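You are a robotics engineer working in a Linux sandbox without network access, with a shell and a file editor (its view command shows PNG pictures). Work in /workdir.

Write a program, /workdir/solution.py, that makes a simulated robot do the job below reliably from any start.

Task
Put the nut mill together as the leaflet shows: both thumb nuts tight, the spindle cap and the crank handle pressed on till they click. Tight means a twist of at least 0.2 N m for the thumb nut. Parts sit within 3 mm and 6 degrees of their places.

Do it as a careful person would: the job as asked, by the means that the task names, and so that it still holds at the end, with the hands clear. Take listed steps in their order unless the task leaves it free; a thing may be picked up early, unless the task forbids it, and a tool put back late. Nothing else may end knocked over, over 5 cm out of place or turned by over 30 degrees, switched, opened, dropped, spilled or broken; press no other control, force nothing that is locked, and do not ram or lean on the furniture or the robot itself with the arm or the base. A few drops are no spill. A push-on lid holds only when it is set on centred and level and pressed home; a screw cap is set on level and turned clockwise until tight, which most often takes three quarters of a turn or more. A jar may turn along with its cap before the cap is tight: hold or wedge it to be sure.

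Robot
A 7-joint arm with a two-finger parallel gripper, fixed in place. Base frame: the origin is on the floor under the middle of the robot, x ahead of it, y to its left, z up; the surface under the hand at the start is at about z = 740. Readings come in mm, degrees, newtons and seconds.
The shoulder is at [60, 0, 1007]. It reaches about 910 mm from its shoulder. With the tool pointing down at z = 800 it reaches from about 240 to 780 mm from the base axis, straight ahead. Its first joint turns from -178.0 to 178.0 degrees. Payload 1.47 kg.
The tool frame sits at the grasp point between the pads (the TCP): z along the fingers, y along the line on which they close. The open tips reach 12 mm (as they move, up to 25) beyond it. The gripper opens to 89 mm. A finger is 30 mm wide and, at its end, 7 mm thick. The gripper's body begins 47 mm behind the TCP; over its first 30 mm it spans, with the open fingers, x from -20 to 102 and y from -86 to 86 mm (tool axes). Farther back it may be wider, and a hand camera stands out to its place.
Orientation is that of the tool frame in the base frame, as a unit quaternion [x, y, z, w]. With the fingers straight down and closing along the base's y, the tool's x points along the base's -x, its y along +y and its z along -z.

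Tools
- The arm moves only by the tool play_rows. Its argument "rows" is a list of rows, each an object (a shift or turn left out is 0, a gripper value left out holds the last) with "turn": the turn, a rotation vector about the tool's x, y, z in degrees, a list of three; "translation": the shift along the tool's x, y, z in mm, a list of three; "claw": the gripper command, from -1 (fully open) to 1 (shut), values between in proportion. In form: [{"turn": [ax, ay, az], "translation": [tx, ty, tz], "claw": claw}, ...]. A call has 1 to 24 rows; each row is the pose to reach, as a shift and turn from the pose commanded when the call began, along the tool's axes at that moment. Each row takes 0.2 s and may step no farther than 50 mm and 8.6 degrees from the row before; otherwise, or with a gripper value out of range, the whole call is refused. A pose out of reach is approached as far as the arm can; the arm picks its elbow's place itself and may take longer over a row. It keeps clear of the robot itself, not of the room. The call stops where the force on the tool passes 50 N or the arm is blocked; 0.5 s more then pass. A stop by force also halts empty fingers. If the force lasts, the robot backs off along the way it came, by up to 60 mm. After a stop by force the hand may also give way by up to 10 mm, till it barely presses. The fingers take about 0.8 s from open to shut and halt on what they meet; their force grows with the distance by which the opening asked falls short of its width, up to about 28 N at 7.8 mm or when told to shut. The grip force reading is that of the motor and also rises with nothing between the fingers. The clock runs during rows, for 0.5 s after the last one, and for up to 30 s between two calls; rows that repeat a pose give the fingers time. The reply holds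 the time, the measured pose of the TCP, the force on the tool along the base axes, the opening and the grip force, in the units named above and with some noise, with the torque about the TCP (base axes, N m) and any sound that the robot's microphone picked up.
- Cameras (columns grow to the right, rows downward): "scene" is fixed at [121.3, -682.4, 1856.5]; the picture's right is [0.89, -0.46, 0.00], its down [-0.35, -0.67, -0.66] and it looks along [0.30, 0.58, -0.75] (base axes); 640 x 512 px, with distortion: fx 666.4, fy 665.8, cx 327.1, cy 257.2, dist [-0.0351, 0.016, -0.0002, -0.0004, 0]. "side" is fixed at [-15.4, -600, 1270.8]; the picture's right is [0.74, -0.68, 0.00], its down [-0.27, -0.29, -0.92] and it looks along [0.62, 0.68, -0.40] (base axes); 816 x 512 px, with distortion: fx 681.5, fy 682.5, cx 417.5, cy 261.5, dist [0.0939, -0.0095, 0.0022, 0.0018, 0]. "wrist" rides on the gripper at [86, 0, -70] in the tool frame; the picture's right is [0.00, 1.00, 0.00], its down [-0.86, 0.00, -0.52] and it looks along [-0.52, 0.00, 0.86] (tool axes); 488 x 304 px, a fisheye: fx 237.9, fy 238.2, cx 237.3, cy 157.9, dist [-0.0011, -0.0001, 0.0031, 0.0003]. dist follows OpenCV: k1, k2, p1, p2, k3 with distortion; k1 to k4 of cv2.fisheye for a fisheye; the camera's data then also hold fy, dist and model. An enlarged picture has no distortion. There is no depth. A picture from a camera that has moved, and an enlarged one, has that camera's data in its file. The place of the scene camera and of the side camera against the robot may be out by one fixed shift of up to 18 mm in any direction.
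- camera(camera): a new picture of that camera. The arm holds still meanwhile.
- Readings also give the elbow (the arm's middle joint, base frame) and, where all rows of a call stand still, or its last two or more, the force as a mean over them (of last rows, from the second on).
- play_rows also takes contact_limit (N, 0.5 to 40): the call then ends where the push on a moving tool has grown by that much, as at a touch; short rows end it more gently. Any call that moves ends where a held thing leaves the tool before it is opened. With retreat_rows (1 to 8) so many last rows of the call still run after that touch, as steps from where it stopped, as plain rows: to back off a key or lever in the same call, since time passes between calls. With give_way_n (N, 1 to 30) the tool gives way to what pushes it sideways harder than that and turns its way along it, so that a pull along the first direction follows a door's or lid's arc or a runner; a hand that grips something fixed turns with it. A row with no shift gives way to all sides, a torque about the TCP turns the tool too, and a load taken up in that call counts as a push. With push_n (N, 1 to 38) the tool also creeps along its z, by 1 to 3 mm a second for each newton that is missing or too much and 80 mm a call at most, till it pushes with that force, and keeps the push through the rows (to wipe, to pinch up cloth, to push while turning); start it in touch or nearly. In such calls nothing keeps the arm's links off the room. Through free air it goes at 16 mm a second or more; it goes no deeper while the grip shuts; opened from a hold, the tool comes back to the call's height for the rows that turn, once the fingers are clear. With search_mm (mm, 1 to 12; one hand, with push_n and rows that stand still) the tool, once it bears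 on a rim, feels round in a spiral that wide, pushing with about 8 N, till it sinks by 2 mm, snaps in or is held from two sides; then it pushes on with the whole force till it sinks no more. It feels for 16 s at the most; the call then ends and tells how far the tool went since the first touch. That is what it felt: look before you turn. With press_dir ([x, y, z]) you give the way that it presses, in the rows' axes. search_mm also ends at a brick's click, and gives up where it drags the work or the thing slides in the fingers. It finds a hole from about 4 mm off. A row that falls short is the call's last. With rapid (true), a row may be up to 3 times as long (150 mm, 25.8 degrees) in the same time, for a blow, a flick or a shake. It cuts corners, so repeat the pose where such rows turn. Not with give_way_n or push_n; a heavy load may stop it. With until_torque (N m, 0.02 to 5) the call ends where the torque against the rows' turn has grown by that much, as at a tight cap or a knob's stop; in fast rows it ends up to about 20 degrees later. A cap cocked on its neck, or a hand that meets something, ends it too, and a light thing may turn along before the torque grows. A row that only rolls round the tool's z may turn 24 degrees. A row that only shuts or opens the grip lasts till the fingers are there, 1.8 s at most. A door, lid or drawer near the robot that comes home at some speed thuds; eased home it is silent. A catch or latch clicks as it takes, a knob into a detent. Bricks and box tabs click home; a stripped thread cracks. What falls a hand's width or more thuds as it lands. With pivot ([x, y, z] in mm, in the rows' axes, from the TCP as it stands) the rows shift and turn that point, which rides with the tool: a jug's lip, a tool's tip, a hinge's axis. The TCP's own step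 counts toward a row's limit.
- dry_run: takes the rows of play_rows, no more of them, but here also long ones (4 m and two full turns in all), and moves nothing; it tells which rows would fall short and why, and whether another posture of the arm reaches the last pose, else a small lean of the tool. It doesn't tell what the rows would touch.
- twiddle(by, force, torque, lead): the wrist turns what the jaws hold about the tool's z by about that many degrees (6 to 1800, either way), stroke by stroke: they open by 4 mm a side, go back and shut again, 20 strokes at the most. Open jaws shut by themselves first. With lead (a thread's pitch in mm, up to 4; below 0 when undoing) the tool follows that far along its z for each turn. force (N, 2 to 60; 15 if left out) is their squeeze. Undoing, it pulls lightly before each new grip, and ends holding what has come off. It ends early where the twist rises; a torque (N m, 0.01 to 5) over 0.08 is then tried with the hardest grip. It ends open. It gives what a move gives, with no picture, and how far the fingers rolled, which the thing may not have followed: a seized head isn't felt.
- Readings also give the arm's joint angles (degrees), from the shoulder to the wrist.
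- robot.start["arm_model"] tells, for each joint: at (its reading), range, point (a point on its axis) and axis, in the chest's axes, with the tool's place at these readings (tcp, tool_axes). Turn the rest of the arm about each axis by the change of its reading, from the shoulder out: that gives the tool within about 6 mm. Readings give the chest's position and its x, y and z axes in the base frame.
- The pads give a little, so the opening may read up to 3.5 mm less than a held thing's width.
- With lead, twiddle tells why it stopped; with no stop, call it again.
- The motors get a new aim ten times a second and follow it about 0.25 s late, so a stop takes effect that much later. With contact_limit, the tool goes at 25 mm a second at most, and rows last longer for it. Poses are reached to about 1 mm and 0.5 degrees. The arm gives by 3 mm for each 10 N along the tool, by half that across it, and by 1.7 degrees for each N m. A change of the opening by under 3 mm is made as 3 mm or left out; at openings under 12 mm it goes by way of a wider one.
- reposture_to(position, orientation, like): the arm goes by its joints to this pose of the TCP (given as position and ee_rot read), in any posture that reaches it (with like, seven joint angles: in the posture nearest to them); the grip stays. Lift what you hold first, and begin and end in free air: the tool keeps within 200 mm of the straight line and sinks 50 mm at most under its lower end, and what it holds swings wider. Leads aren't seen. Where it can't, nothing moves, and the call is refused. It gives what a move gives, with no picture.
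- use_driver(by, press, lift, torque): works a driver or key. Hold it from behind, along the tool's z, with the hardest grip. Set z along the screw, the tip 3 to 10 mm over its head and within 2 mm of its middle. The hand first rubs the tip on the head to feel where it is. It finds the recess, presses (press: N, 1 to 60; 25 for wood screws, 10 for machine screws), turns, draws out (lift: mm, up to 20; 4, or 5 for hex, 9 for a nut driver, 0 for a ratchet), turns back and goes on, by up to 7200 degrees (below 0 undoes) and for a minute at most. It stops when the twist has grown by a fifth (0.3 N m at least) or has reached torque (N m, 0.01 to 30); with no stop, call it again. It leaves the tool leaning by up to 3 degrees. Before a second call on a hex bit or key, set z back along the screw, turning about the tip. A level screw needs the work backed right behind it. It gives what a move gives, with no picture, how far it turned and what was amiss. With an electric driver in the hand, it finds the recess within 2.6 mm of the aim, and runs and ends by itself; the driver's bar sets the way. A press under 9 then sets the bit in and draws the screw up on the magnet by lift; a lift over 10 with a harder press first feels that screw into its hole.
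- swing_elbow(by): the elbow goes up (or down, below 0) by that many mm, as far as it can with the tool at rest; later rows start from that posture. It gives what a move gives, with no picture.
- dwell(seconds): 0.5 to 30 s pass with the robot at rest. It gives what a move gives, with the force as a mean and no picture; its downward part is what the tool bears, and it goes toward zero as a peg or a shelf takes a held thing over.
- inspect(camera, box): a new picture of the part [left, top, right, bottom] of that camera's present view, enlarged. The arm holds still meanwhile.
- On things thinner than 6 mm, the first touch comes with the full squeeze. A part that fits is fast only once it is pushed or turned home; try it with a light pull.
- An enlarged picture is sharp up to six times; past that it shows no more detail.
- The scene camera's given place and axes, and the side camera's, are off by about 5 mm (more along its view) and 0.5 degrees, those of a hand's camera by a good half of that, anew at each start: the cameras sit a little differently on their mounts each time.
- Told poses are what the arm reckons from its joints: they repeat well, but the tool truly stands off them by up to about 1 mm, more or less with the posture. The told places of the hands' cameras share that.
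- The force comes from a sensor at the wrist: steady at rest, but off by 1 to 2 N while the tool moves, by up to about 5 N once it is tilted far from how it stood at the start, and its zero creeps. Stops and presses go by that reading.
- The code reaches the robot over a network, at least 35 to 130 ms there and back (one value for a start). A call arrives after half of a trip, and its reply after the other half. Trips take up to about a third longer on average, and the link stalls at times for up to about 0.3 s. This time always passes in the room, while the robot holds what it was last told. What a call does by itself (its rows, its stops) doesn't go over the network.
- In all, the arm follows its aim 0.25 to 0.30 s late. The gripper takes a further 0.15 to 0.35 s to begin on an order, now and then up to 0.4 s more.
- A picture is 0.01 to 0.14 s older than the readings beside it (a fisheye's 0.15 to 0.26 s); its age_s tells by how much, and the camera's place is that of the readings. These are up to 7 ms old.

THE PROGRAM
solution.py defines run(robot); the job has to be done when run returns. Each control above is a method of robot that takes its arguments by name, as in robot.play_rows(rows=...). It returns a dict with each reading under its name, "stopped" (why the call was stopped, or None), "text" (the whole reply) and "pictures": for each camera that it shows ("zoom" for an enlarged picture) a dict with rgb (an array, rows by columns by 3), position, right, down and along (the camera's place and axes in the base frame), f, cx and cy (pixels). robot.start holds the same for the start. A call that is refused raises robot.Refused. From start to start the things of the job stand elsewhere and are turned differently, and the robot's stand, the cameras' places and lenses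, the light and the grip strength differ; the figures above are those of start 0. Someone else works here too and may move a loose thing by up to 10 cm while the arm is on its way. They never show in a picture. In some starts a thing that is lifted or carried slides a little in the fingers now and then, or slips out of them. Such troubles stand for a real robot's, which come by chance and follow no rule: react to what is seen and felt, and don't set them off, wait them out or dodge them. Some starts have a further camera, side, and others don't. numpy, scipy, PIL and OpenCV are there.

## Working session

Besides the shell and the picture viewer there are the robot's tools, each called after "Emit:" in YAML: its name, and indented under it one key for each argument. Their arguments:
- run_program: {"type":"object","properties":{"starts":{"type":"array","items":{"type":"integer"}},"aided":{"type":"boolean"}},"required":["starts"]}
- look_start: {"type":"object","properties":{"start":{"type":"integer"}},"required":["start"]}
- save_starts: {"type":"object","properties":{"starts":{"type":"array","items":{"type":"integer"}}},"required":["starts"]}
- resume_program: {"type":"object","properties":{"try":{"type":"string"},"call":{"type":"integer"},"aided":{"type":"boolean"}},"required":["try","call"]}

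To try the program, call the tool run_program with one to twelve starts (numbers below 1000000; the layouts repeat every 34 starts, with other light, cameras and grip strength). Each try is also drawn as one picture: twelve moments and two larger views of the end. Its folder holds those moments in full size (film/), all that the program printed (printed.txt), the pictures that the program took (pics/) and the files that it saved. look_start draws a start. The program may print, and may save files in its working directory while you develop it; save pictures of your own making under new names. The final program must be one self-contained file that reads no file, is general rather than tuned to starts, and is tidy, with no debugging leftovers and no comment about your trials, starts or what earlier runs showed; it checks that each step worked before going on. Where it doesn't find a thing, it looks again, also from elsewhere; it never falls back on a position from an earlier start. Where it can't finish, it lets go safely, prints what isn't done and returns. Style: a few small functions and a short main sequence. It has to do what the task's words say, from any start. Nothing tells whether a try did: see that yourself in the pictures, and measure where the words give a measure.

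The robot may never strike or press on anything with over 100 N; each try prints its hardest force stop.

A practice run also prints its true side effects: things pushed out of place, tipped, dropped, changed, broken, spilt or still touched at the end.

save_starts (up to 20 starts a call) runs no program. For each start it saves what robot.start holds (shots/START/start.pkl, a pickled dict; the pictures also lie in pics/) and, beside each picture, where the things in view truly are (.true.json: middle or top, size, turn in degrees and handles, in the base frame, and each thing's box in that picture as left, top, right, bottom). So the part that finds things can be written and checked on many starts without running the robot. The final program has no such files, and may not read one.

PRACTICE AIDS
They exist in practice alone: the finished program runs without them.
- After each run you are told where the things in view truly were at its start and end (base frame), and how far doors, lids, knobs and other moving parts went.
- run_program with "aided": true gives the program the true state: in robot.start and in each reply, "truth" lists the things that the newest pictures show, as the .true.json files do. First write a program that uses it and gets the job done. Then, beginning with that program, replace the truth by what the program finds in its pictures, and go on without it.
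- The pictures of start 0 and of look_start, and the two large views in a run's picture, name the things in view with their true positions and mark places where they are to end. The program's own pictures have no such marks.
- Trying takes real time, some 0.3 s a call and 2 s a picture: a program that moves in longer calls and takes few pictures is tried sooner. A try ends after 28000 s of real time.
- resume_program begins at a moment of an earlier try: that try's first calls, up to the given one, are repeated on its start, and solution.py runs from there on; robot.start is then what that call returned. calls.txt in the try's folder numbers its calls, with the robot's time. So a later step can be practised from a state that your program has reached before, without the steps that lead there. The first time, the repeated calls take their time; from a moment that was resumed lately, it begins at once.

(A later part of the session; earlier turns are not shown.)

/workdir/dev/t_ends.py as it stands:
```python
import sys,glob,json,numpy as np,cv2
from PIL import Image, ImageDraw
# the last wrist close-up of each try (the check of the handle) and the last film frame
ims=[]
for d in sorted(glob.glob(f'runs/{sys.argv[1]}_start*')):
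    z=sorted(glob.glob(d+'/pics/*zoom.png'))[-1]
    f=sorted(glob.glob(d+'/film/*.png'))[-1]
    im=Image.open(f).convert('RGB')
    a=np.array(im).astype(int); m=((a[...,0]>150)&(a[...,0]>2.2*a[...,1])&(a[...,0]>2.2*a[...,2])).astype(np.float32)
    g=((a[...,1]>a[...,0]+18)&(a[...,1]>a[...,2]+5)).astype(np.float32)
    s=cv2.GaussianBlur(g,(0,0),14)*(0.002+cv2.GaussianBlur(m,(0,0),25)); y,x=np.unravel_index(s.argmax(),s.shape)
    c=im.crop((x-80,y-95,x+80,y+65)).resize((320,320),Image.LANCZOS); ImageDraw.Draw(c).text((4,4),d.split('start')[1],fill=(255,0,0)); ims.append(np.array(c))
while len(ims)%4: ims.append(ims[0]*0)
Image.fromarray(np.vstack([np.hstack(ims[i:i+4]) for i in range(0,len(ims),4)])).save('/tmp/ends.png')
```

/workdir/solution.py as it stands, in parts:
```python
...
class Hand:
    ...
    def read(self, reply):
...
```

View /tmp/ends.png

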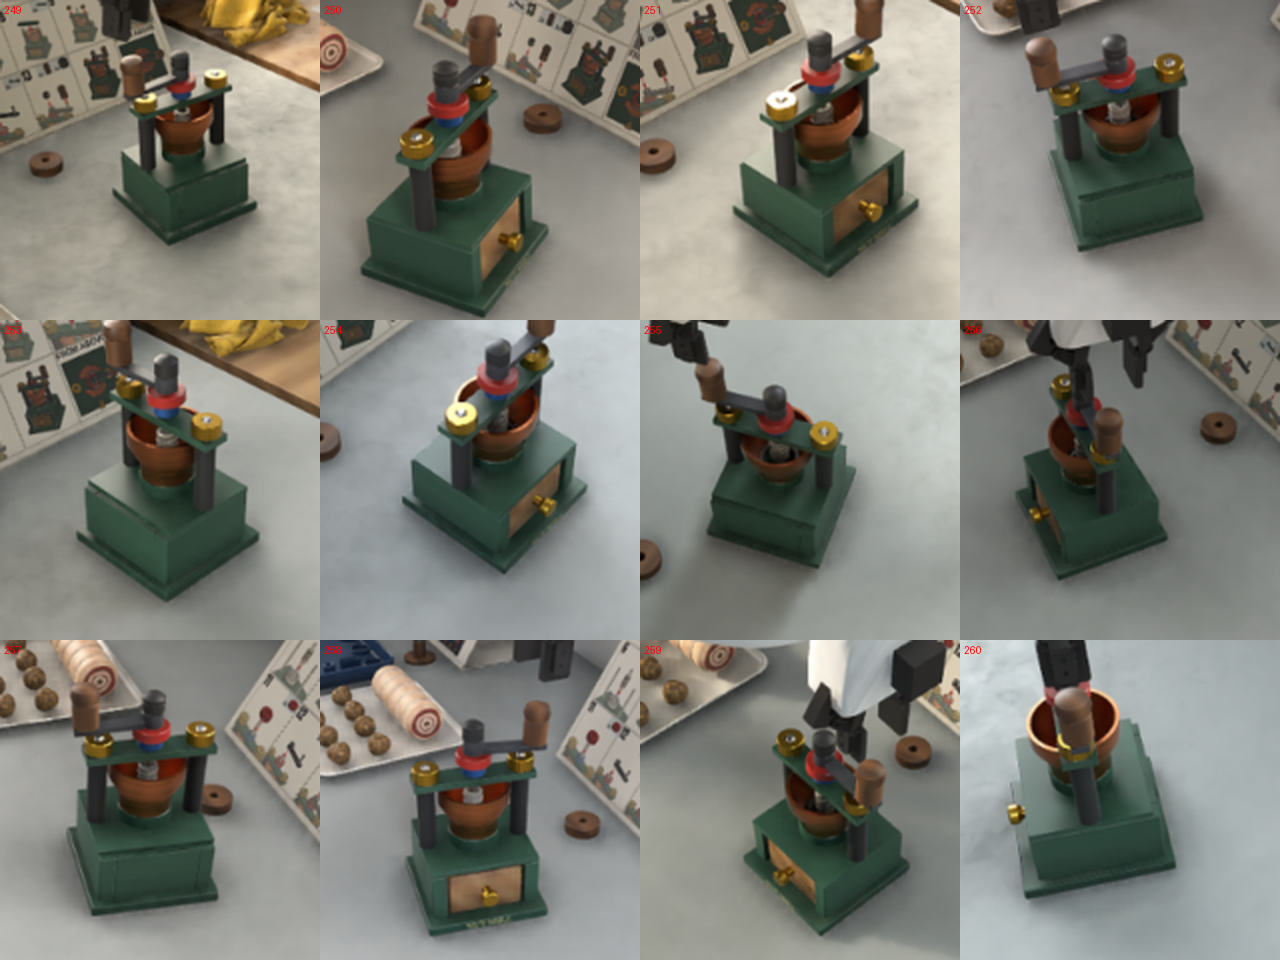

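Emit:
run_program:
  starts: [261,262,263,264,265,266,267,268,269,270,271,272]

```text
start 261: the program ran to its end; ended at 1254 s after 595 calls; force stops 0; side effects: none; picture: runs/046_start261/film.png
truly, at the start (base frame, mm): nut mill base middle [415.0, 104.0, 825.0], turned -57.0 degrees; meal cup middle [572.0, 278.0, 764.0], turned -81.0 degrees; mill deck middle [706.0, 259.0, 750.0], turned -92.0 degrees; burr ring middle [608.0, -7.0, 754.0], turned 84.0 degrees; burr spindle middle [771.0, 84.0, 813.0], turned -80.0 degrees; feed auger middle [750.0, -203.0, 756.0], turned -24.0 degrees; copper hopper middle [661.0, -174.0, 766.0], turned -93.0 degrees; spacer sleeve middle [771.0, -29.0, 777.0], turned -74.0 degrees; spacer sleeve middle [791.0, 13.0, 777.0], turned -115.0 degrees; mill bridge middle [672.0, -28.0, 744.0], turned -89.0 degrees; blue thrust collar middle [552.0, -100.0, 746.0], turned 118.0 degrees; red setting ring middle [470.0, -203.0, 745.0], turned 165.0 degrees; mill crank middle [384.0, -81.0, 756.0], turned -71.0 degrees; thumb nut middle [571.0, 175.0, 747.0], turned -121.0 degrees; thumb nut middle [596.0, 108.0, 747.0], turned 41.0 degrees; spindle cap middle [690.0, -252.0, 749.0], turned 66.0 degrees
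truly, at the end (base frame, mm): nut mill base middle [415.0, 104.0, 825.0], turned -57.0 degrees; meal cup middle [405.0, 98.0, 776.0], turned -57.0 degrees; mill deck middle [415.0, 103.0, 816.0], turned -56.0 degrees; burr ring middle [415.0, 104.0, 826.0], turned 72.0 degrees; burr spindle middle [415.0, 104.0, 874.0], turned -59.0 degrees; feed auger middle [415.0, 105.0, 857.0], turned -13.0 degrees; copper hopper middle [415.0, 104.0, 853.0], turned -90.0 degrees; spacer sleeve middle [387.0, 145.0, 849.0], turned -161.0 degrees; spacer sleeve middle [442.0, 62.0, 849.0], turned 174.0 degrees; mill bridge middle [415.0, 104.0, 890.0], turned -56.0 degrees; blue thrust collar middle [415.0, 104.0, 900.0], turned 137.0 degrees; red setting ring middle [415.0, 104.0, 912.0], turned 154.0 degrees; mill crank middle [432.0, 76.0, 932.0], turned -59.0 degrees; thumb nut middle [387.0, 145.0, 901.0], turned 137.0 degrees; thumb nut middle [442.0, 62.0, 901.0], turned -57.0 degrees; spindle cap middle [415.0, 104.0, 943.0], turned 99.0 degrees
the part has slipped out of the fingers; looking again
The mill is put together.

start 262: the program ran to its end; ended at 1155 s after 547 calls; force stops 0; side effects: none; picture: runs/046_start262/film.png
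truly, at the start (base frame, mm): nut mill base middle [563.0, 148.0, 825.0], turned -93.0 degrees; meal cup middle [494.0, 309.0, 764.0], turned -87.0 degrees; mill deck middle [718.0, 293.0, 750.0], turned -90.0 degrees; burr ring middle [581.0, -118.0, 754.0], turned 78.0 degrees; burr spindle middle [753.0, 180.0, 813.0], turned -84.0 degrees; feed auger middle [637.0, -87.0, 756.0], turned -15.0 degrees; copper hopper middle [788.0, -100.0, 766.0], turned -84.0 degrees; spacer sleeve middle [701.0, 138.0, 777.0], turned -98.0 degrees; spacer sleeve middle [775.0, -8.0, 777.0], turned -87.0 degrees; mill bridge middle [704.0, 40.0, 744.0], turned -117.0 degrees; blue thrust collar middle [418.0, 25.0, 746.0], turned -64.0 degrees; red setting ring middle [453.0, -59.0, 745.0], turned -24.0 degrees; mill crank middle [575.0, -220.0, 756.0], turned 111.0 degrees; thumb nut middle [576.0, -37.0, 747.0], turned 126.0 degrees; thumb nut middle [481.0, 45.0, 747.0], turned 72.0 degrees; spindle cap middle [576.0, 13.0, 749.0], turned -145.0 degrees
truly, at the end (base frame, mm): nut mill base middle [562.0, 148.0, 825.0], turned -93.0 degrees; meal cup middle [551.0, 149.0, 776.0], turned -93.0 degrees; mill deck middle [562.0, 149.0, 816.0], turned -93.0 degrees; burr ring middle [562.0, 149.0, 826.0], turned 135.0 degrees; burr spindle middle [563.0, 149.0, 874.0], turned -94.0 degrees; feed auger middle [562.0, 149.0, 857.0], turned 6.0 degrees; copper hopper middle [561.0, 149.0, 853.0], turned -41.0 degrees; spacer sleeve middle [559.0, 98.0, 849.0], turned -56.0 degrees; spacer sleeve middle [565.0, 198.0, 849.0], turned -15.0 degrees; mill bridge middle [562.0, 148.0, 890.0], turned -93.0 degrees; blue thrust collar middle [563.0, 148.0, 900.0], turned 8.0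 degrees; red setting ring middle [563.0, 148.0, 912.0], turned 29.0 degrees; mill crank middle [561.0, 115.0, 932.0], turned -94.0 degrees; thumb nut middle [565.0, 198.0, 901.0], turned -99.0 degrees; thumb nut middle [559.0, 98.0, 901.0], turned -122.0 degrees; spindle cap middle [563.0, 148.0, 943.0], turned 86.0 degrees
The mill is put together.

start 263: the program ran to its end; ended at 1158 s after 550 calls; force stops 0; side effects: none; picture: runs/046_start263/film.png
truly, at the start (base frame, mm): nut mill base middle [524.0, 103.0, 825.0], turned -92.0 degrees; meal cup middle [360.0, 313.0, 764.0], turned -84.0 degrees; mill deck middle [609.0, 277.0, 750.0], turned -103.0 degrees; burr ring middle [374.0, -25.0, 754.0], turned -158.0 degrees; burr spindle middle [717.0, 258.0, 813.0], turned -73.0 degrees; feed auger middle [436.0, -33.0, 756.0], turned 123.0 degrees; copper hopper middle [652.0, -166.0, 766.0], turned 175.0 degrees; spacer sleeve middle [730.0, 123.0, 777.0], turned -66.0 degrees; spacer sleeve middle [702.0, -25.0, 777.0], turned -61.0 degrees; mill bridge middle [644.0, 53.0, 744.0], turned -104.0 degrees; blue thrust collar middle [668.0, -71.0, 746.0], turned 137.0 degrees; red setting ring middle [558.0, -135.0, 745.0], turned -48.0 degrees; mill crank middle [561.0, -48.0, 756.0], turned -88.0 degrees; thumb nut middle [475.0, 204.0, 747.0], turned 6.0 degrees; thumb nut middle [365.0, 83.0, 747.0], turned 136.0 degrees; spindle cap middle [477.0, -169.0, 749.0], turned -33.0 degrees
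truly, at the end (base frame, mm): nut mill base middle [524.0, 103.0, 825.0], turned -92.0 degrees; meal cup middle [513.0, 104.0, 776.0], turned -92.0 degrees; mill deck middle [524.0, 103.0, 816.0], turned -92.0 degrees; burr ring middle [524.0, 104.0, 826.0], turned -115.0 degrees; burr spindle middle [525.0, 103.0, 874.0], turned -94.0 degrees; feed auger middle [524.0, 104.0, 857.0], turned 133.0 degrees; copper hopper middle [524.0, 103.0, 853.0], turned -125.0 degrees; spacer sleeve middle [522.0, 54.0, 849.0], turned -68.0 degrees; spacer sleeve middle [526.0, 153.0, 849.0], turned 12.0 degrees; mill bridge middle [524.0, 103.0, 890.0], turned 88.0 degrees; blue thrust collar middle [525.0, 103.0, 900.0], turned -136.0 degrees; red setting ring middle [525.0, 103.0, 912.0], turned 97.0 degrees; mill crank middle [523.0, 70.0, 932.0], turned -94.0 degrees; thumb nut middle [526.0, 153.0, 901.0], turned -39.0 degrees; thumb nut middle [522.0, 53.0, 901.0], turned 135.0 degrees; spindle cap middle [525.0, 103.0, 943.0], turned -9.0 degrees
The mill is put together.

start 264: the program ran to its end; ended at 1180 s after 548 calls; force stops 0; side effects: none; picture: runs/046_start264/film.png
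truly, at the start (base frame, mm): nut mill base middle [655.0, -18.0, 825.0], turned 3.0 degrees; meal cup middle [569.0, 202.0, 764.0], turned 173.0 degrees; mill deck middle [735.0, 196.0, 750.0], turned 2.0 degrees; burr ring middle [505.0, 83.0, 754.0], turned -78.0 degrees; burr spindle middle [761.0, 82.0, 813.0], turned -93.0 degrees; feed auger middle [520.0, -7.0, 756.0], turned -54.0 degrees; copper hopper middle [824.0, -238.0, 766.0], turned -166.0 degrees; spacer sleeve middle [838.0, 44.0, 777.0], turned -93.0 degrees; spacer sleeve middle [699.0, -116.0, 777.0], turned -119.0 degrees; mill bridge middle [770.0, -83.0, 744.0], turned -81.0 degrees; blue thrust collar middle [484.0, -276.0, 746.0], turned 132.0 degrees; red setting ring middle [566.0, -132.0, 745.0], turned 81.0 degrees; mill crank middle [642.0, -190.0, 756.0], turned -75.0 degrees; thumb nut middle [526.0, -76.0, 747.0], turned 1.0 degrees; thumb nut middle [675.0, 92.0, 747.0], turned 12.0 degrees; spindle cap middle [667.0, -287.0, 749.0], turned 120.0 degrees
truly, at the end (base frame, mm): nut mill base middle [655.0, -18.0, 825.0], turned 3.0 degrees; meal cup middle [656.0, -29.0, 776.0], turned 3.0 degrees; mill deck middle [654.0, -18.0, 816.0], turned 2.0 degrees; burr ring middle [655.0, -18.0, 826.0], turned -90.0 degrees; burr spindle middle [654.0, -18.0, 874.0], turned -88.0 degrees; feed auger middle [654.0, -19.0, 857.0], turned -98.0 degrees; copper hopper middle [655.0, -18.0, 853.0], turned -148.0 degrees; spacer sleeve middle [705.0, -16.0, 849.0], turned -164.0 degrees; spacer sleeve middle [605.0, -21.0, 849.0], turned -42.0 degrees; mill bridge middle [655.0, -18.0, 890.0], turned 3.0 degrees; blue thrust collar middle [655.0, -18.0, 900.0], turned 164.0 degrees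; red setting ring middle [655.0, -18.0, 912.0], turned 69.0 degrees; mill crank middle [688.0, -18.0, 932.0], turned 1.0 degrees; thumb nut middle [605.0, -21.0, 901.0], turned 2.0 degrees; thumb nut middle [705.0, -16.0, 901.0], turned -90.0 degrees; spindle cap middle [655.0, -18.0, 943.0], turned 140.0 degrees
The mill is put together.

start 265: the program ran to its end; ended at 1205 s after 566 calls; force stops 0; side effects: none; picture: runs/046_start265/film.png
truly, at the start (base frame, mm): nut mill base middle [541.0, 56.0, 825.0], turned -90.0 degrees; meal cup middle [447.0, 248.0, 764.0], turned -95.0 degrees; mill deck middle [668.0, 238.0, 750.0], turned 171.0 degrees; burr ring middle [343.0, -58.0, 754.0], turned 152.0 degrees; burr spindle middle [713.0, 88.0, 813.0], turned -86.0 degrees; feed auger middle [459.0, -135.0, 756.0], turned -137.0 degrees; copper hopper middle [704.0, -214.0, 766.0], turned -73.0 degrees; spacer sleeve middle [660.0, -16.0, 777.0], turned -74.0 degrees; spacer sleeve middle [637.0, 47.0, 777.0], turned -93.0 degrees; mill bridge middle [563.0, -198.0, 744.0], turned 38.0 degrees; blue thrust collar middle [373.0, 20.0, 746.0], turned -83.0 degrees; red setting ring middle [288.0, -155.0, 745.0], turned 143.0 degrees; mill crank middle [401.0, 117.0, 756.0], turned -77.0 degrees; thumb nut middle [543.0, 192.0, 747.0], turned -53.0 degrees; thumb nut middle [426.0, 27.0, 747.0], turned 90.0 degrees; spindle cap middle [578.0, -119.0, 749.0], turned 7.0 degrees
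truly, at the end (base frame, mm): nut mill base middle [541.0, 56.0, 825.0], turned -90.0 degrees; meal cup middle [530.0, 56.0, 776.0], turned -90.0 degrees; mill deck middle [542.0, 56.0, 816.0], turned 90.0 degrees; burr ring middle [543.0, 56.0, 826.0], turned -148.0 degrees; burr spindle middle [543.0, 55.0, 874.0], turned -92.0 degrees; feed auger middle [543.0, 56.0, 857.0], turned -139.0 degrees; copper hopper middle [544.0, 55.0, 853.0], turned -11.0 degrees; spacer sleeve middle [542.0, 5.0, 849.0], turned -14.0 degrees; spacer sleeve middle [542.0, 106.0, 849.0], turned -33.0 degrees; mill bridge middle [542.0, 55.0, 890.0], turned 90.0 degrees; blue thrust collar middle [543.0, 55.0, 900.0], turned 50.0 degrees; red setting ring middle [543.0, 54.0, 912.0], turned -130.0 degrees; mill crank middle [542.0, 21.0, 932.0], turned -92.0 degrees; thumb nut middle [541.0, 106.0, 901.0], turned -82.0 degrees; thumb nut middle [541.0, 6.0, 901.0], turned -58.0 degrees; spindle cap middle [543.0, 54.0, 943.0], turned 31.0 degrees
The mill is put together.

start 266: the program ran to its end; ended at 1236 s after 587 calls; force stops 0; side effects: none; picture: runs/046_start266/film.png
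truly, at the start (base frame, mm): nut mill base middle [564.0, 175.0, 825.0], turned -96.0 degrees; meal cup middle [514.0, 330.0, 764.0], turned -74.0 degrees; mill deck middle [728.0, 345.0, 750.0], turned -81.0 degrees; burr ring middle [757.0, 142.0, 754.0], turned -110.0 degrees; burr spindle middle [769.0, 234.0, 813.0], turned -90.0 degrees; feed auger middle [491.0, 21.0, 756.0], turned -90.0 degrees; copper hopper middle [724.0, -87.0, 766.0], turned -24.0 degrees; spacer sleeve middle [787.0, 80.0, 777.0], turned -86.0 degrees; spacer sleeve middle [764.0, 7.0, 777.0], turned -79.0 degrees; mill bridge middle [686.0, 156.0, 744.0], turned 80.0 degrees; blue thrust collar middle [540.0, -131.0, 746.0], turned 81.0 degrees; red setting ring middle [438.0, -20.0, 745.0], turned -39.0 degrees; mill crank middle [396.0, 59.0, 756.0], turned -27.0 degrees; thumb nut middle [644.0, 25.0, 747.0], turned -25.0 degrees; thumb nut middle [431.0, 190.0, 747.0], turned 156.0 degrees; spindle cap middle [568.0, -18.0, 749.0], turned -55.0 degrees
truly, at the end (base frame, mm): nut mill base middle [564.0, 175.0, 825.0], turned -96.0 degrees; meal cup middle [553.0, 177.0, 776.0], turned -96.0 degrees; mill deck middle [564.0, 175.0, 816.0], turned -95.0 degrees; burr ring middle [564.0, 175.0, 826.0], turned -25.0 degrees; burr spindle middle [564.0, 176.0, 874.0], turned -95.0 degrees; feed auger middle [563.0, 176.0, 857.0], turned -92.0 degrees; copper hopper middle [564.0, 175.0, 853.0], turned 15.0 degrees; spacer sleeve middle [559.0, 126.0, 849.0], turned -62.0 degrees; spacer sleeve middle [570.0, 226.0, 849.0], turned 21.0 degrees; mill bridge middle [564.0, 175.0, 890.0], turned 84.0 degrees; blue thrust collar middle [564.0, 175.0, 900.0], turned -180.0 degrees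; red setting ring middle [564.0, 175.0, 912.0], turned 62.0 degrees; mill crank middle [561.0, 142.0, 932.0], turned -95.0 degrees; thumb nut middle [559.0, 125.0, 901.0], turned 19.0 degrees; thumb nut middle [569.0, 225.0, 901.0], turned 165.0 degrees; spindle cap middle [564.0, 175.0, 943.0], turned -29.0 degrees
the cup has moved; looking again
The mill is put together.

start 267: the program ran to its end; ended at 1134 s after 540 calls; force stops 0; side effects: none; picture: runs/046_start267/film.png
truly, at the start (base frame, mm): nut mill base middle [604.0, 93.0, 825.0], turned -91.0 degrees; meal cup middle [565.0, 260.0, 764.0], turned -90.0 degrees; mill deck middle [704.0, 261.0, 750.0], turned -167.0 degrees; burr ring middle [364.0, -32.0, 754.0], turned -49.0 degrees; burr spindle middle [768.0, 141.0, 813.0], turned -77.0 degrees; feed auger middle [475.0, -70.0, 756.0], turned 139.0 degrees; copper hopper middle [738.0, -208.0, 766.0], turned 106.0 degrees; spacer sleeve middle [642.0, -12.0, 777.0], turned -72.0 degrees; spacer sleeve middle [770.0, -1.0, 777.0], turned -78.0 degrees; mill bridge middle [712.0, 31.0, 744.0], turned -92.0 degrees; blue thrust collar middle [580.0, -158.0, 746.0], turned -91.0 degrees; red setting ring middle [520.0, -160.0, 745.0], turned -97.0 degrees; mill crank middle [686.0, -91.0, 756.0], turned 166.0 degrees; thumb nut middle [466.0, 229.0, 747.0], turned 20.0 degrees; thumb nut middle [418.0, 123.0, 747.0], turned -126.0 degrees; spindle cap middle [660.0, -169.0, 749.0], turned 137.0 degrees
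truly, at the end (base frame, mm): nut mill base middle [604.0, 93.0, 825.0], turned -91.0 degrees; meal cup middle [593.0, 92.0, 776.0], turned -91.0 degrees; mill deck middle [604.0, 93.0, 816.0], turned -91.0 degrees; burr ring middle [604.0, 93.0, 826.0], turned -4.0 degrees; burr spindle middle [604.0, 93.0, 874.0], turned -90.0 degrees; feed auger middle [604.0, 94.0, 857.0], turned 175.0 degrees; copper hopper middle [604.0, 93.0, 853.0], turned 166.0 degrees; spacer sleeve middle [603.0, 43.0, 849.0], turned 2.0 degrees; spacer sleeve middle [604.0, 143.0, 849.0], turned 26.0 degrees; mill bridge middle [604.0, 93.0, 890.0], turned -91.0 degrees; blue thrust collar middle [605.0, 93.0, 900.0], turned 14.0 degrees; red setting ring middle [604.0, 92.0, 912.0], turned -22.0 degrees; mill crank middle [605.0, 59.0, 932.0], turned -90.0 degrees; thumb nut middle [605.0, 143.0, 901.0], turned 49.0 degrees; thumb nut middle [603.0, 43.0, 901.0], turned -96.0 degrees; spindle cap middle [605.0, 92.0, 943.0], turned 170.0 degrees
The mill is put together.

start 268: the program ran to its end; ended at 1194 s after 548 calls; force stops 0; side effects: none; picture: runs/046_start268/film.png
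truly, at the start (base frame, mm): nut mill base middle [594.0, 138.0, 825.0], turned -95.0 degrees; meal cup middle [422.0, 239.0, 764.0], turned -152.0 degrees; mill deck middle [715.0, 296.0, 750.0], turned -81.0 degrees; burr ring middle [444.0, -14.0, 754.0], turned 153.0 degrees; burr spindle middle [775.0, 132.0, 813.0], turned -87.0 degrees; feed auger middle [446.0, 144.0, 756.0], turned 177.0 degrees; copper hopper middle [615.0, -170.0, 766.0], turned -179.0 degrees; spacer sleeve middle [697.0, -32.0, 777.0], turned -75.0 degrees; spacer sleeve middle [765.0, -76.0, 777.0], turned -89.0 degrees; mill bridge middle [709.0, 102.0, 744.0], turned -89.0 degrees; blue thrust collar middle [475.0, -82.0, 746.0], turned -73.0 degrees; red setting ring middle [705.0, -177.0, 745.0], turned -25.0 degrees; mill crank middle [639.0, -40.0, 756.0], turned -66.0 degrees; thumb nut middle [615.0, 296.0, 747.0], turned -24.0 degrees; thumb nut middle [531.0, 334.0, 747.0], turned -83.0 degrees; spindle cap middle [398.0, 76.0, 749.0], turned -135.0 degrees
truly, at the end (base frame, mm): nut mill base middle [594.0, 138.0, 825.0], turned -95.0 degrees; meal cup middle [583.0, 140.0, 776.0], turned -95.0 degrees; mill deck middle [594.0, 139.0, 816.0], turned -95.0 degrees; burr ring middle [594.0, 139.0, 826.0], turned -152.0 degrees; burr spindle middle [594.0, 138.0, 874.0], turned -97.0 degrees; feed auger middle [594.0, 138.0, 857.0], turned 167.0 degrees; copper hopper middle [594.0, 138.0, 853.0], turned -125.0 degrees; spacer sleeve middle [589.0, 89.0, 849.0], turned -20.0 degrees; spacer sleeve middle [598.0, 188.0, 849.0], turned 11.0 degrees; mill bridge middle [594.0, 138.0, 890.0], turned -95.0 degrees; blue thrust collar middle [594.0, 138.0, 900.0], turned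 25.0 degrees; red setting ring middle [595.0, 137.0, 912.0], turned 42.0 degrees; mill crank middle [591.0, 104.0, 932.0], turned -97.0 degrees; thumb nut middle [598.0, 188.0, 901.0], turned -15.0 degrees; thumb nut middle [589.0, 88.0, 901.0], turned -58.0 degrees; spindle cap middle [595.0, 137.0, 943.0], turned -129.0 degrees
The mill is put together.

start 269: the program ran to its end; ended at 1561 s after 771 calls; force stops 0; side effects: none; picture: runs/046_start269/film.png
truly, at the start (base frame, mm): nut mill base middle [700.0, 92.0, 825.0], turned -135.0 degrees; meal cup middle [812.0, 211.0, 764.0], turned 141.0 degrees; mill deck middle [918.0, 135.0, 750.0], turned -137.0 degrees; burr ring middle [644.0, 236.0, 754.0], turned 129.0 degrees; burr spindle middle [881.0, 13.0, 813.0], turned -143.0 degrees; feed auger middle [553.0, -115.0, 756.0], turned 60.0 degrees; copper hopper middle [697.0, -205.0, 766.0], turned -153.0 degrees; spacer sleeve middle [777.0, 41.0, 777.0], turned -139.0 degrees; spacer sleeve middle [750.0, -148.0, 777.0], turned -132.0 degrees; mill bridge middle [738.0, -47.0, 744.0], turned -138.0 degrees; blue thrust collar middle [509.0, -148.0, 746.0], turned 160.0 degrees; red setting ring middle [499.0, -33.0, 745.0], turned -176.0 degrees; mill crank middle [481.0, 99.0, 756.0], turned -49.0 degrees; thumb nut middle [677.0, -31.0, 747.0], turned -168.0 degrees; thumb nut middle [552.0, 54.0, 747.0], turned -46.0 degrees; spindle cap middle [384.0, 103.0, 749.0], turned 82.0 degrees
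truly, at the end (base frame, mm): nut mill base middle [659.0, 82.0, 825.0], turned -136.0 degrees; meal cup middle [652.0, 91.0, 776.0], turned -136.0 degrees; mill deck middle [661.0, 82.0, 816.0], turned -136.0 degrees; burr ring middle [660.0, 83.0, 826.0], turned 86.0 degrees; burr spindle middle [660.0, 83.0, 874.0], turned -136.0 degrees; feed auger middle [660.0, 84.0, 857.0], turned 41.0 degrees; copper hopper middle [661.0, 84.0, 853.0], turned 170.0 degrees; spacer sleeve middle [695.0, 118.0, 849.0], turned -94.0 degrees; spacer sleeve middle [624.0, 48.0, 849.0], turned -137.0 degrees; mill bridge middle [659.0, 83.0, 890.0], turned -136.0 degrees; blue thrust collar middle [660.0, 83.0, 900.0], turned -146.0 degrees; red setting ring middle [660.0, 83.0, 912.0], turned -166.0 degrees; mill crank middle [636.0, 60.0, 932.0], turned -136.0 degrees; thumb nut middle [623.0, 48.0, 901.0], turned -92.0 degrees; thumb nut middle [695.0, 117.0, 901.0], turned 127.0 degrees; spindle cap middle [660.0, 83.0, 943.0], turned 75.0 degrees
the handle does not go in; looking again
The mill is put together.

start 270: the program ran to its end; ended at 1224 s after 566 calls; force stops 0; side effects: none; picture: runs/046_start270/film.png
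truly, at the start (base frame, mm): nut mill base middle [502.0, 18.0, 825.0], turned -83.0 degrees; meal cup middle [442.0, 204.0, 764.0], turned -88.0 degrees; mill deck middle [680.0, 208.0, 750.0], turned -99.0 degrees; burr ring middle [303.0, 80.0, 754.0], turned 82.0 degrees; burr spindle middle [689.0, 93.0, 813.0], turned -97.0 degrees; feed auger middle [484.0, -145.0, 756.0], turned 46.0 degrees; copper hopper middle [644.0, -250.0, 766.0], turned -112.0 degrees; spacer sleeve middle [638.0, -157.0, 777.0], turned -83.0 degrees; spacer sleeve middle [704.0, -137.0, 777.0], turned -104.0 degrees; mill bridge middle [675.0, -26.0, 744.0], turned -81.0 degrees; blue thrust collar middle [487.0, -292.0, 746.0], turned -158.0 degrees; red setting ring middle [526.0, -233.0, 745.0], turned 96.0 degrees; mill crank middle [403.0, -236.0, 756.0], turned 64.0 degrees; thumb nut middle [588.0, -147.0, 747.0], turned -126.0 degrees; thumb nut middle [344.0, -118.0, 747.0], turned 8.0 degrees; spindle cap middle [456.0, -101.0, 749.0], turned 164.0 degrees
truly, at the end (base frame, mm): nut mill base middle [502.0, 18.0, 825.0], turned -83.0 degrees; meal cup middle [491.0, 17.0, 776.0], turned -83.0 degrees; mill deck middle [502.0, 18.0, 816.0], turned -83.0 degrees; burr ring middle [503.0, 18.0, 826.0], turned 29.0 degrees; burr spindle middle [503.0, 18.0, 874.0], turned -114.0 degrees; feed auger middle [502.0, 18.0, 857.0], turned 1.0 degrees; copper hopper middle [503.0, 17.0, 853.0], turned -135.0 degrees; spacer sleeve middle [508.0, -32.0, 849.0], turned -136.0 degrees; spacer sleeve middle [496.0, 68.0, 849.0], turned -21.0 degrees; mill bridge middle [502.0, 18.0, 890.0], turned -83.0 degrees; blue thrust collar middle [503.0, 17.0, 900.0], turned 148.0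 degrees; red setting ring middle [503.0, 18.0, 912.0], turned 71.0 degrees; mill crank middle [507.0, -15.0, 932.0], turned -84.0 degrees; thumb nut middle [495.0, 68.0, 901.0], turned -45.0 degrees; thumb nut middle [508.0, -31.0, 901.0], turned -88.0 degrees; spindle cap middle [503.0, 18.0, 943.0], turned -107.0 degrees
the auger has moved; looking again
The mill is put together.

start 271: the program ran to its end; ended at 1354 s after 648 calls; force stops 0; side effects: none; picture: runs/046_start271/film.png
truly, at the start (base frame, mm): nut mill base middle [537.0, 83.0, 825.0], turned -92.0 degrees; meal cup middle [504.0, 309.0, 764.0], turned -75.0 degrees; mill deck middle [651.0, 294.0, 750.0], turned -85.0 degrees; burr ring middle [596.0, -156.0, 754.0], turned -178.0 degrees; burr spindle middle [673.0, 178.0, 813.0], turned -101.0 degrees; feed auger middle [432.0, 155.0, 756.0], turned -25.0 degrees; copper hopper middle [682.0, -172.0, 766.0], turned -178.0 degrees; spacer sleeve middle [733.0, 92.0, 777.0], turned -84.0 degrees; spacer sleeve middle [704.0, -85.0, 777.0], turned -64.0 degrees; mill bridge middle [665.0, 70.0, 744.0], turned -89.0 degrees; blue thrust collar middle [530.0, -81.0, 746.0], turned -9.0 degrees; red setting ring middle [474.0, -120.0, 745.0], turned -111.0 degrees; mill crank middle [453.0, -66.0, 756.0], turned 173.0 degrees; thumb nut middle [366.0, 105.0, 747.0], turned -90.0 degrees; thumb nut middle [575.0, 192.0, 747.0], turned -179.0 degrees; spindle cap middle [373.0, 175.0, 749.0], turned -157.0 degrees
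truly, at the end (base frame, mm): nut mill base middle [537.0, 83.0, 825.0], turned -92.0 degrees; meal cup middle [526.0, 82.0, 776.0], turned -92.0 degrees; mill deck middle [536.0, 82.0, 816.0], turned -92.0 degrees; burr ring middle [536.0, 83.0, 826.0], turned -120.0 degrees; burr spindle middle [536.0, 82.0, 874.0], turned -106.0 degrees; feed auger middle [537.0, 83.0, 857.0], turned -22.0 degrees; copper hopper middle [536.0, 82.0, 853.0], turned -121.0 degrees; spacer sleeve middle [535.0, 32.0, 849.0], turned -86.0 degrees; spacer sleeve middle [538.0, 132.0, 849.0], turned 10.0 degrees; mill bridge middle [537.0, 83.0, 890.0], turned -92.0 degrees; blue thrust collar middle [536.0, 82.0, 900.0], turned 69.0 degrees; red setting ring middle [537.0, 82.0, 912.0], turned 67.0 degrees; mill crank middle [536.0, 49.0, 932.0], turned -92.0 degrees; thumb nut middle [535.0, 33.0, 901.0], turned -80.0 degrees; thumb nut middle [538.0, 133.0, 901.0], turned 152.0 degrees; spindle cap middle [537.0, 82.0, 943.0], turned -171.0 degrees
the part has slipped out of the fingers; looking again
the part has slipped out of the fingers; looking again
the part has slipped out of the fingers; looking again
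The mill is put together.

start 272: the program ran to its end; ended at 1813 s after 843 calls; force stops 0; side effects: none; picture: runs/046_start272/film.png
truly, at the start (base frame, mm): nut mill base middle [516.0, 130.0, 825.0], turned -91.0 degrees; meal cup middle [450.0, 320.0, 764.0], turned -72.0 degrees; mill deck middle [675.0, 301.0, 750.0], turned -90.0 degrees; burr ring middle [389.0, 82.0, 754.0], turned -139.0 degrees; burr spindle middle [718.0, 194.0, 813.0], turned -88.0 degrees; feed auger middle [547.0, -166.0, 756.0], turned -84.0 degrees; copper hopper middle [736.0, -177.0, 766.0], turned -127.0 degrees; spacer sleeve middle [658.0, -84.0, 777.0], turned -66.0 degrees; spacer sleeve middle [726.0, -25.0, 777.0], turned -116.0 degrees; mill bridge middle [673.0, 80.0, 744.0], turned -85.0 degrees; blue thrust collar middle [452.0, -71.0, 746.0], turned 178.0 degrees; red setting ring middle [602.0, -61.0, 745.0], turned 143.0 degrees; mill crank middle [530.0, -25.0, 756.0], turned 83.0 degrees; thumb nut middle [424.0, -23.0, 747.0], turned 171.0 degrees; thumb nut middle [385.0, 151.0, 747.0], turned 12.0 degrees; spindle cap middle [673.0, -25.0, 749.0], turned 26.0 degrees
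truly, at the end (base frame, mm): nut mill base middle [516.0, 130.0, 825.0], turned -91.0 degrees; meal cup middle [505.0, 130.0, 776.0], turned -91.0 degrees; mill deck middle [517.0, 129.0, 816.0], turned -91.0 degrees; burr ring middle [517.0, 130.0, 826.0], turned -49.0 degrees; burr spindle middle [517.0, 129.0, 874.0], turned -91.0 degrees; feed auger middle [517.0, 129.0, 857.0], turned -63.0 degrees; copper hopper middle [516.0, 129.0, 853.0], turned -80.0 degrees; spacer sleeve middle [516.0, 80.0, 849.0], turned -159.0 degrees; spacer sleeve middle [517.0, 179.0, 849.0], turned 3.0 degrees; mill bridge middle [517.0, 129.0, 890.0], turned -91.0 degrees; blue thrust collar middle [517.0, 129.0, 900.0], turned -151.0 degrees; red setting ring middle [517.0, 128.0, 912.0], turned -164.0 degrees; mill crank middle [516.0, 95.0, 932.0], turned -91.0 degrees; thumb nut middle [516.0, 80.0, 901.0], turned -11.0 degrees; thumb nut middle [517.0, 180.0, 901.0], turned 27.0 degrees; spindle cap middle [517.0, 128.0, 943.0], turned 69.0 degrees
the part has slipped out of the fingers; looking again
the part has slipped out of the fingers; looking again
the nut does not get tight; looking again
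the part has slipped out of the fingers; looking again
the part has slipped out of the fingers; looking again
The mill is put together.
```

```bash
cd /workdir; cmp solution.py dev/release_045.py && echo same; python3 dev/t_ends.py 046
```

```text
same
```

View /tmp/ends.png

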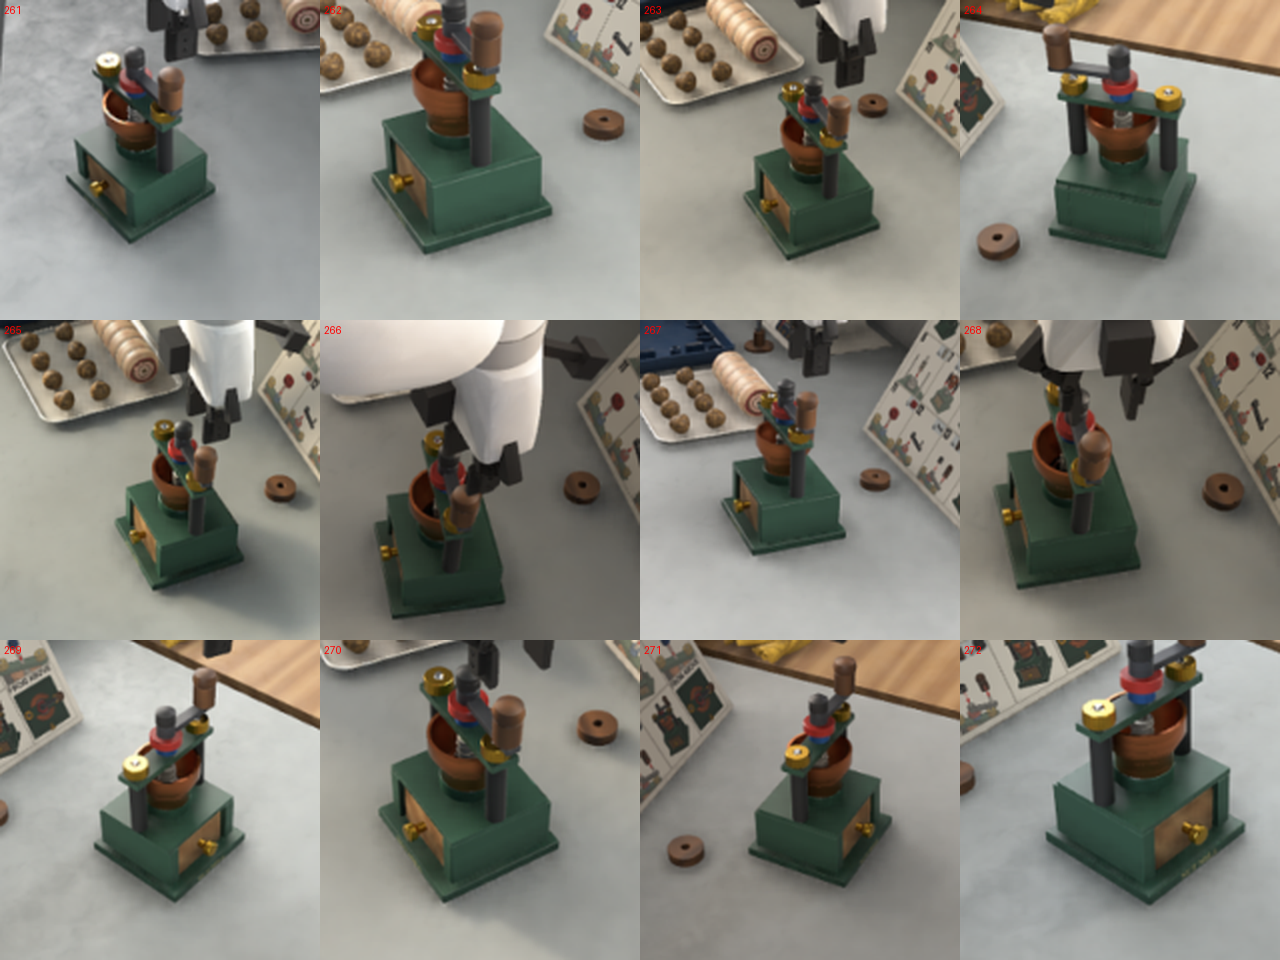

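```bash
cd /workdir; cp $(ls runs/046_start272/film/*.png | tail -1) /tmp/a.png; cat runs/04[56]_start*/printed.txt | sort | uniq -c | sort -rn; grep -l slipped runs/04[56]_start*/printed.txt | wc -l; cmp solution.py runs/046_start272/solution.py && echo "final file is the tested one"
```

```text
     24 The mill is put together.
     13 the part has slipped out of the fingers; looking again
      3 the cup has moved; looking again
      2 the hopper has moved; looking again
      2 the auger has moved; looking again
      1 the nut does not get tight; looking again
      1 the handle does not go in; looking again
      1 the burr ring has moved; looking again
7
final file is the tested one
```

View /tmp/a.png

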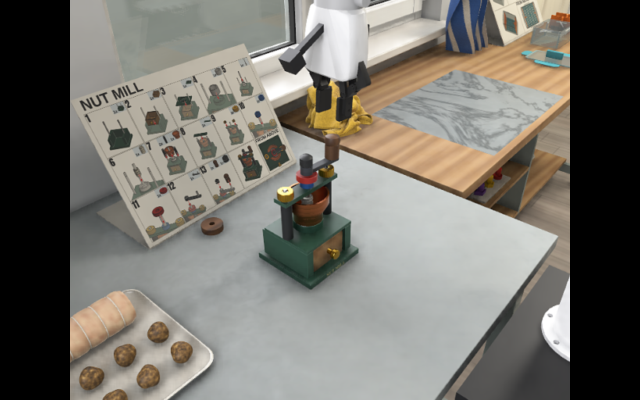

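```bash
cd /workdir && cmp solution.py dev/release_045.py && echo identical && python3 -c "import ast;ast.parse(open('solution.py').read());print('parses')" && wc -l solution.py
```

```text
identical
parses
1678 solution.py
```

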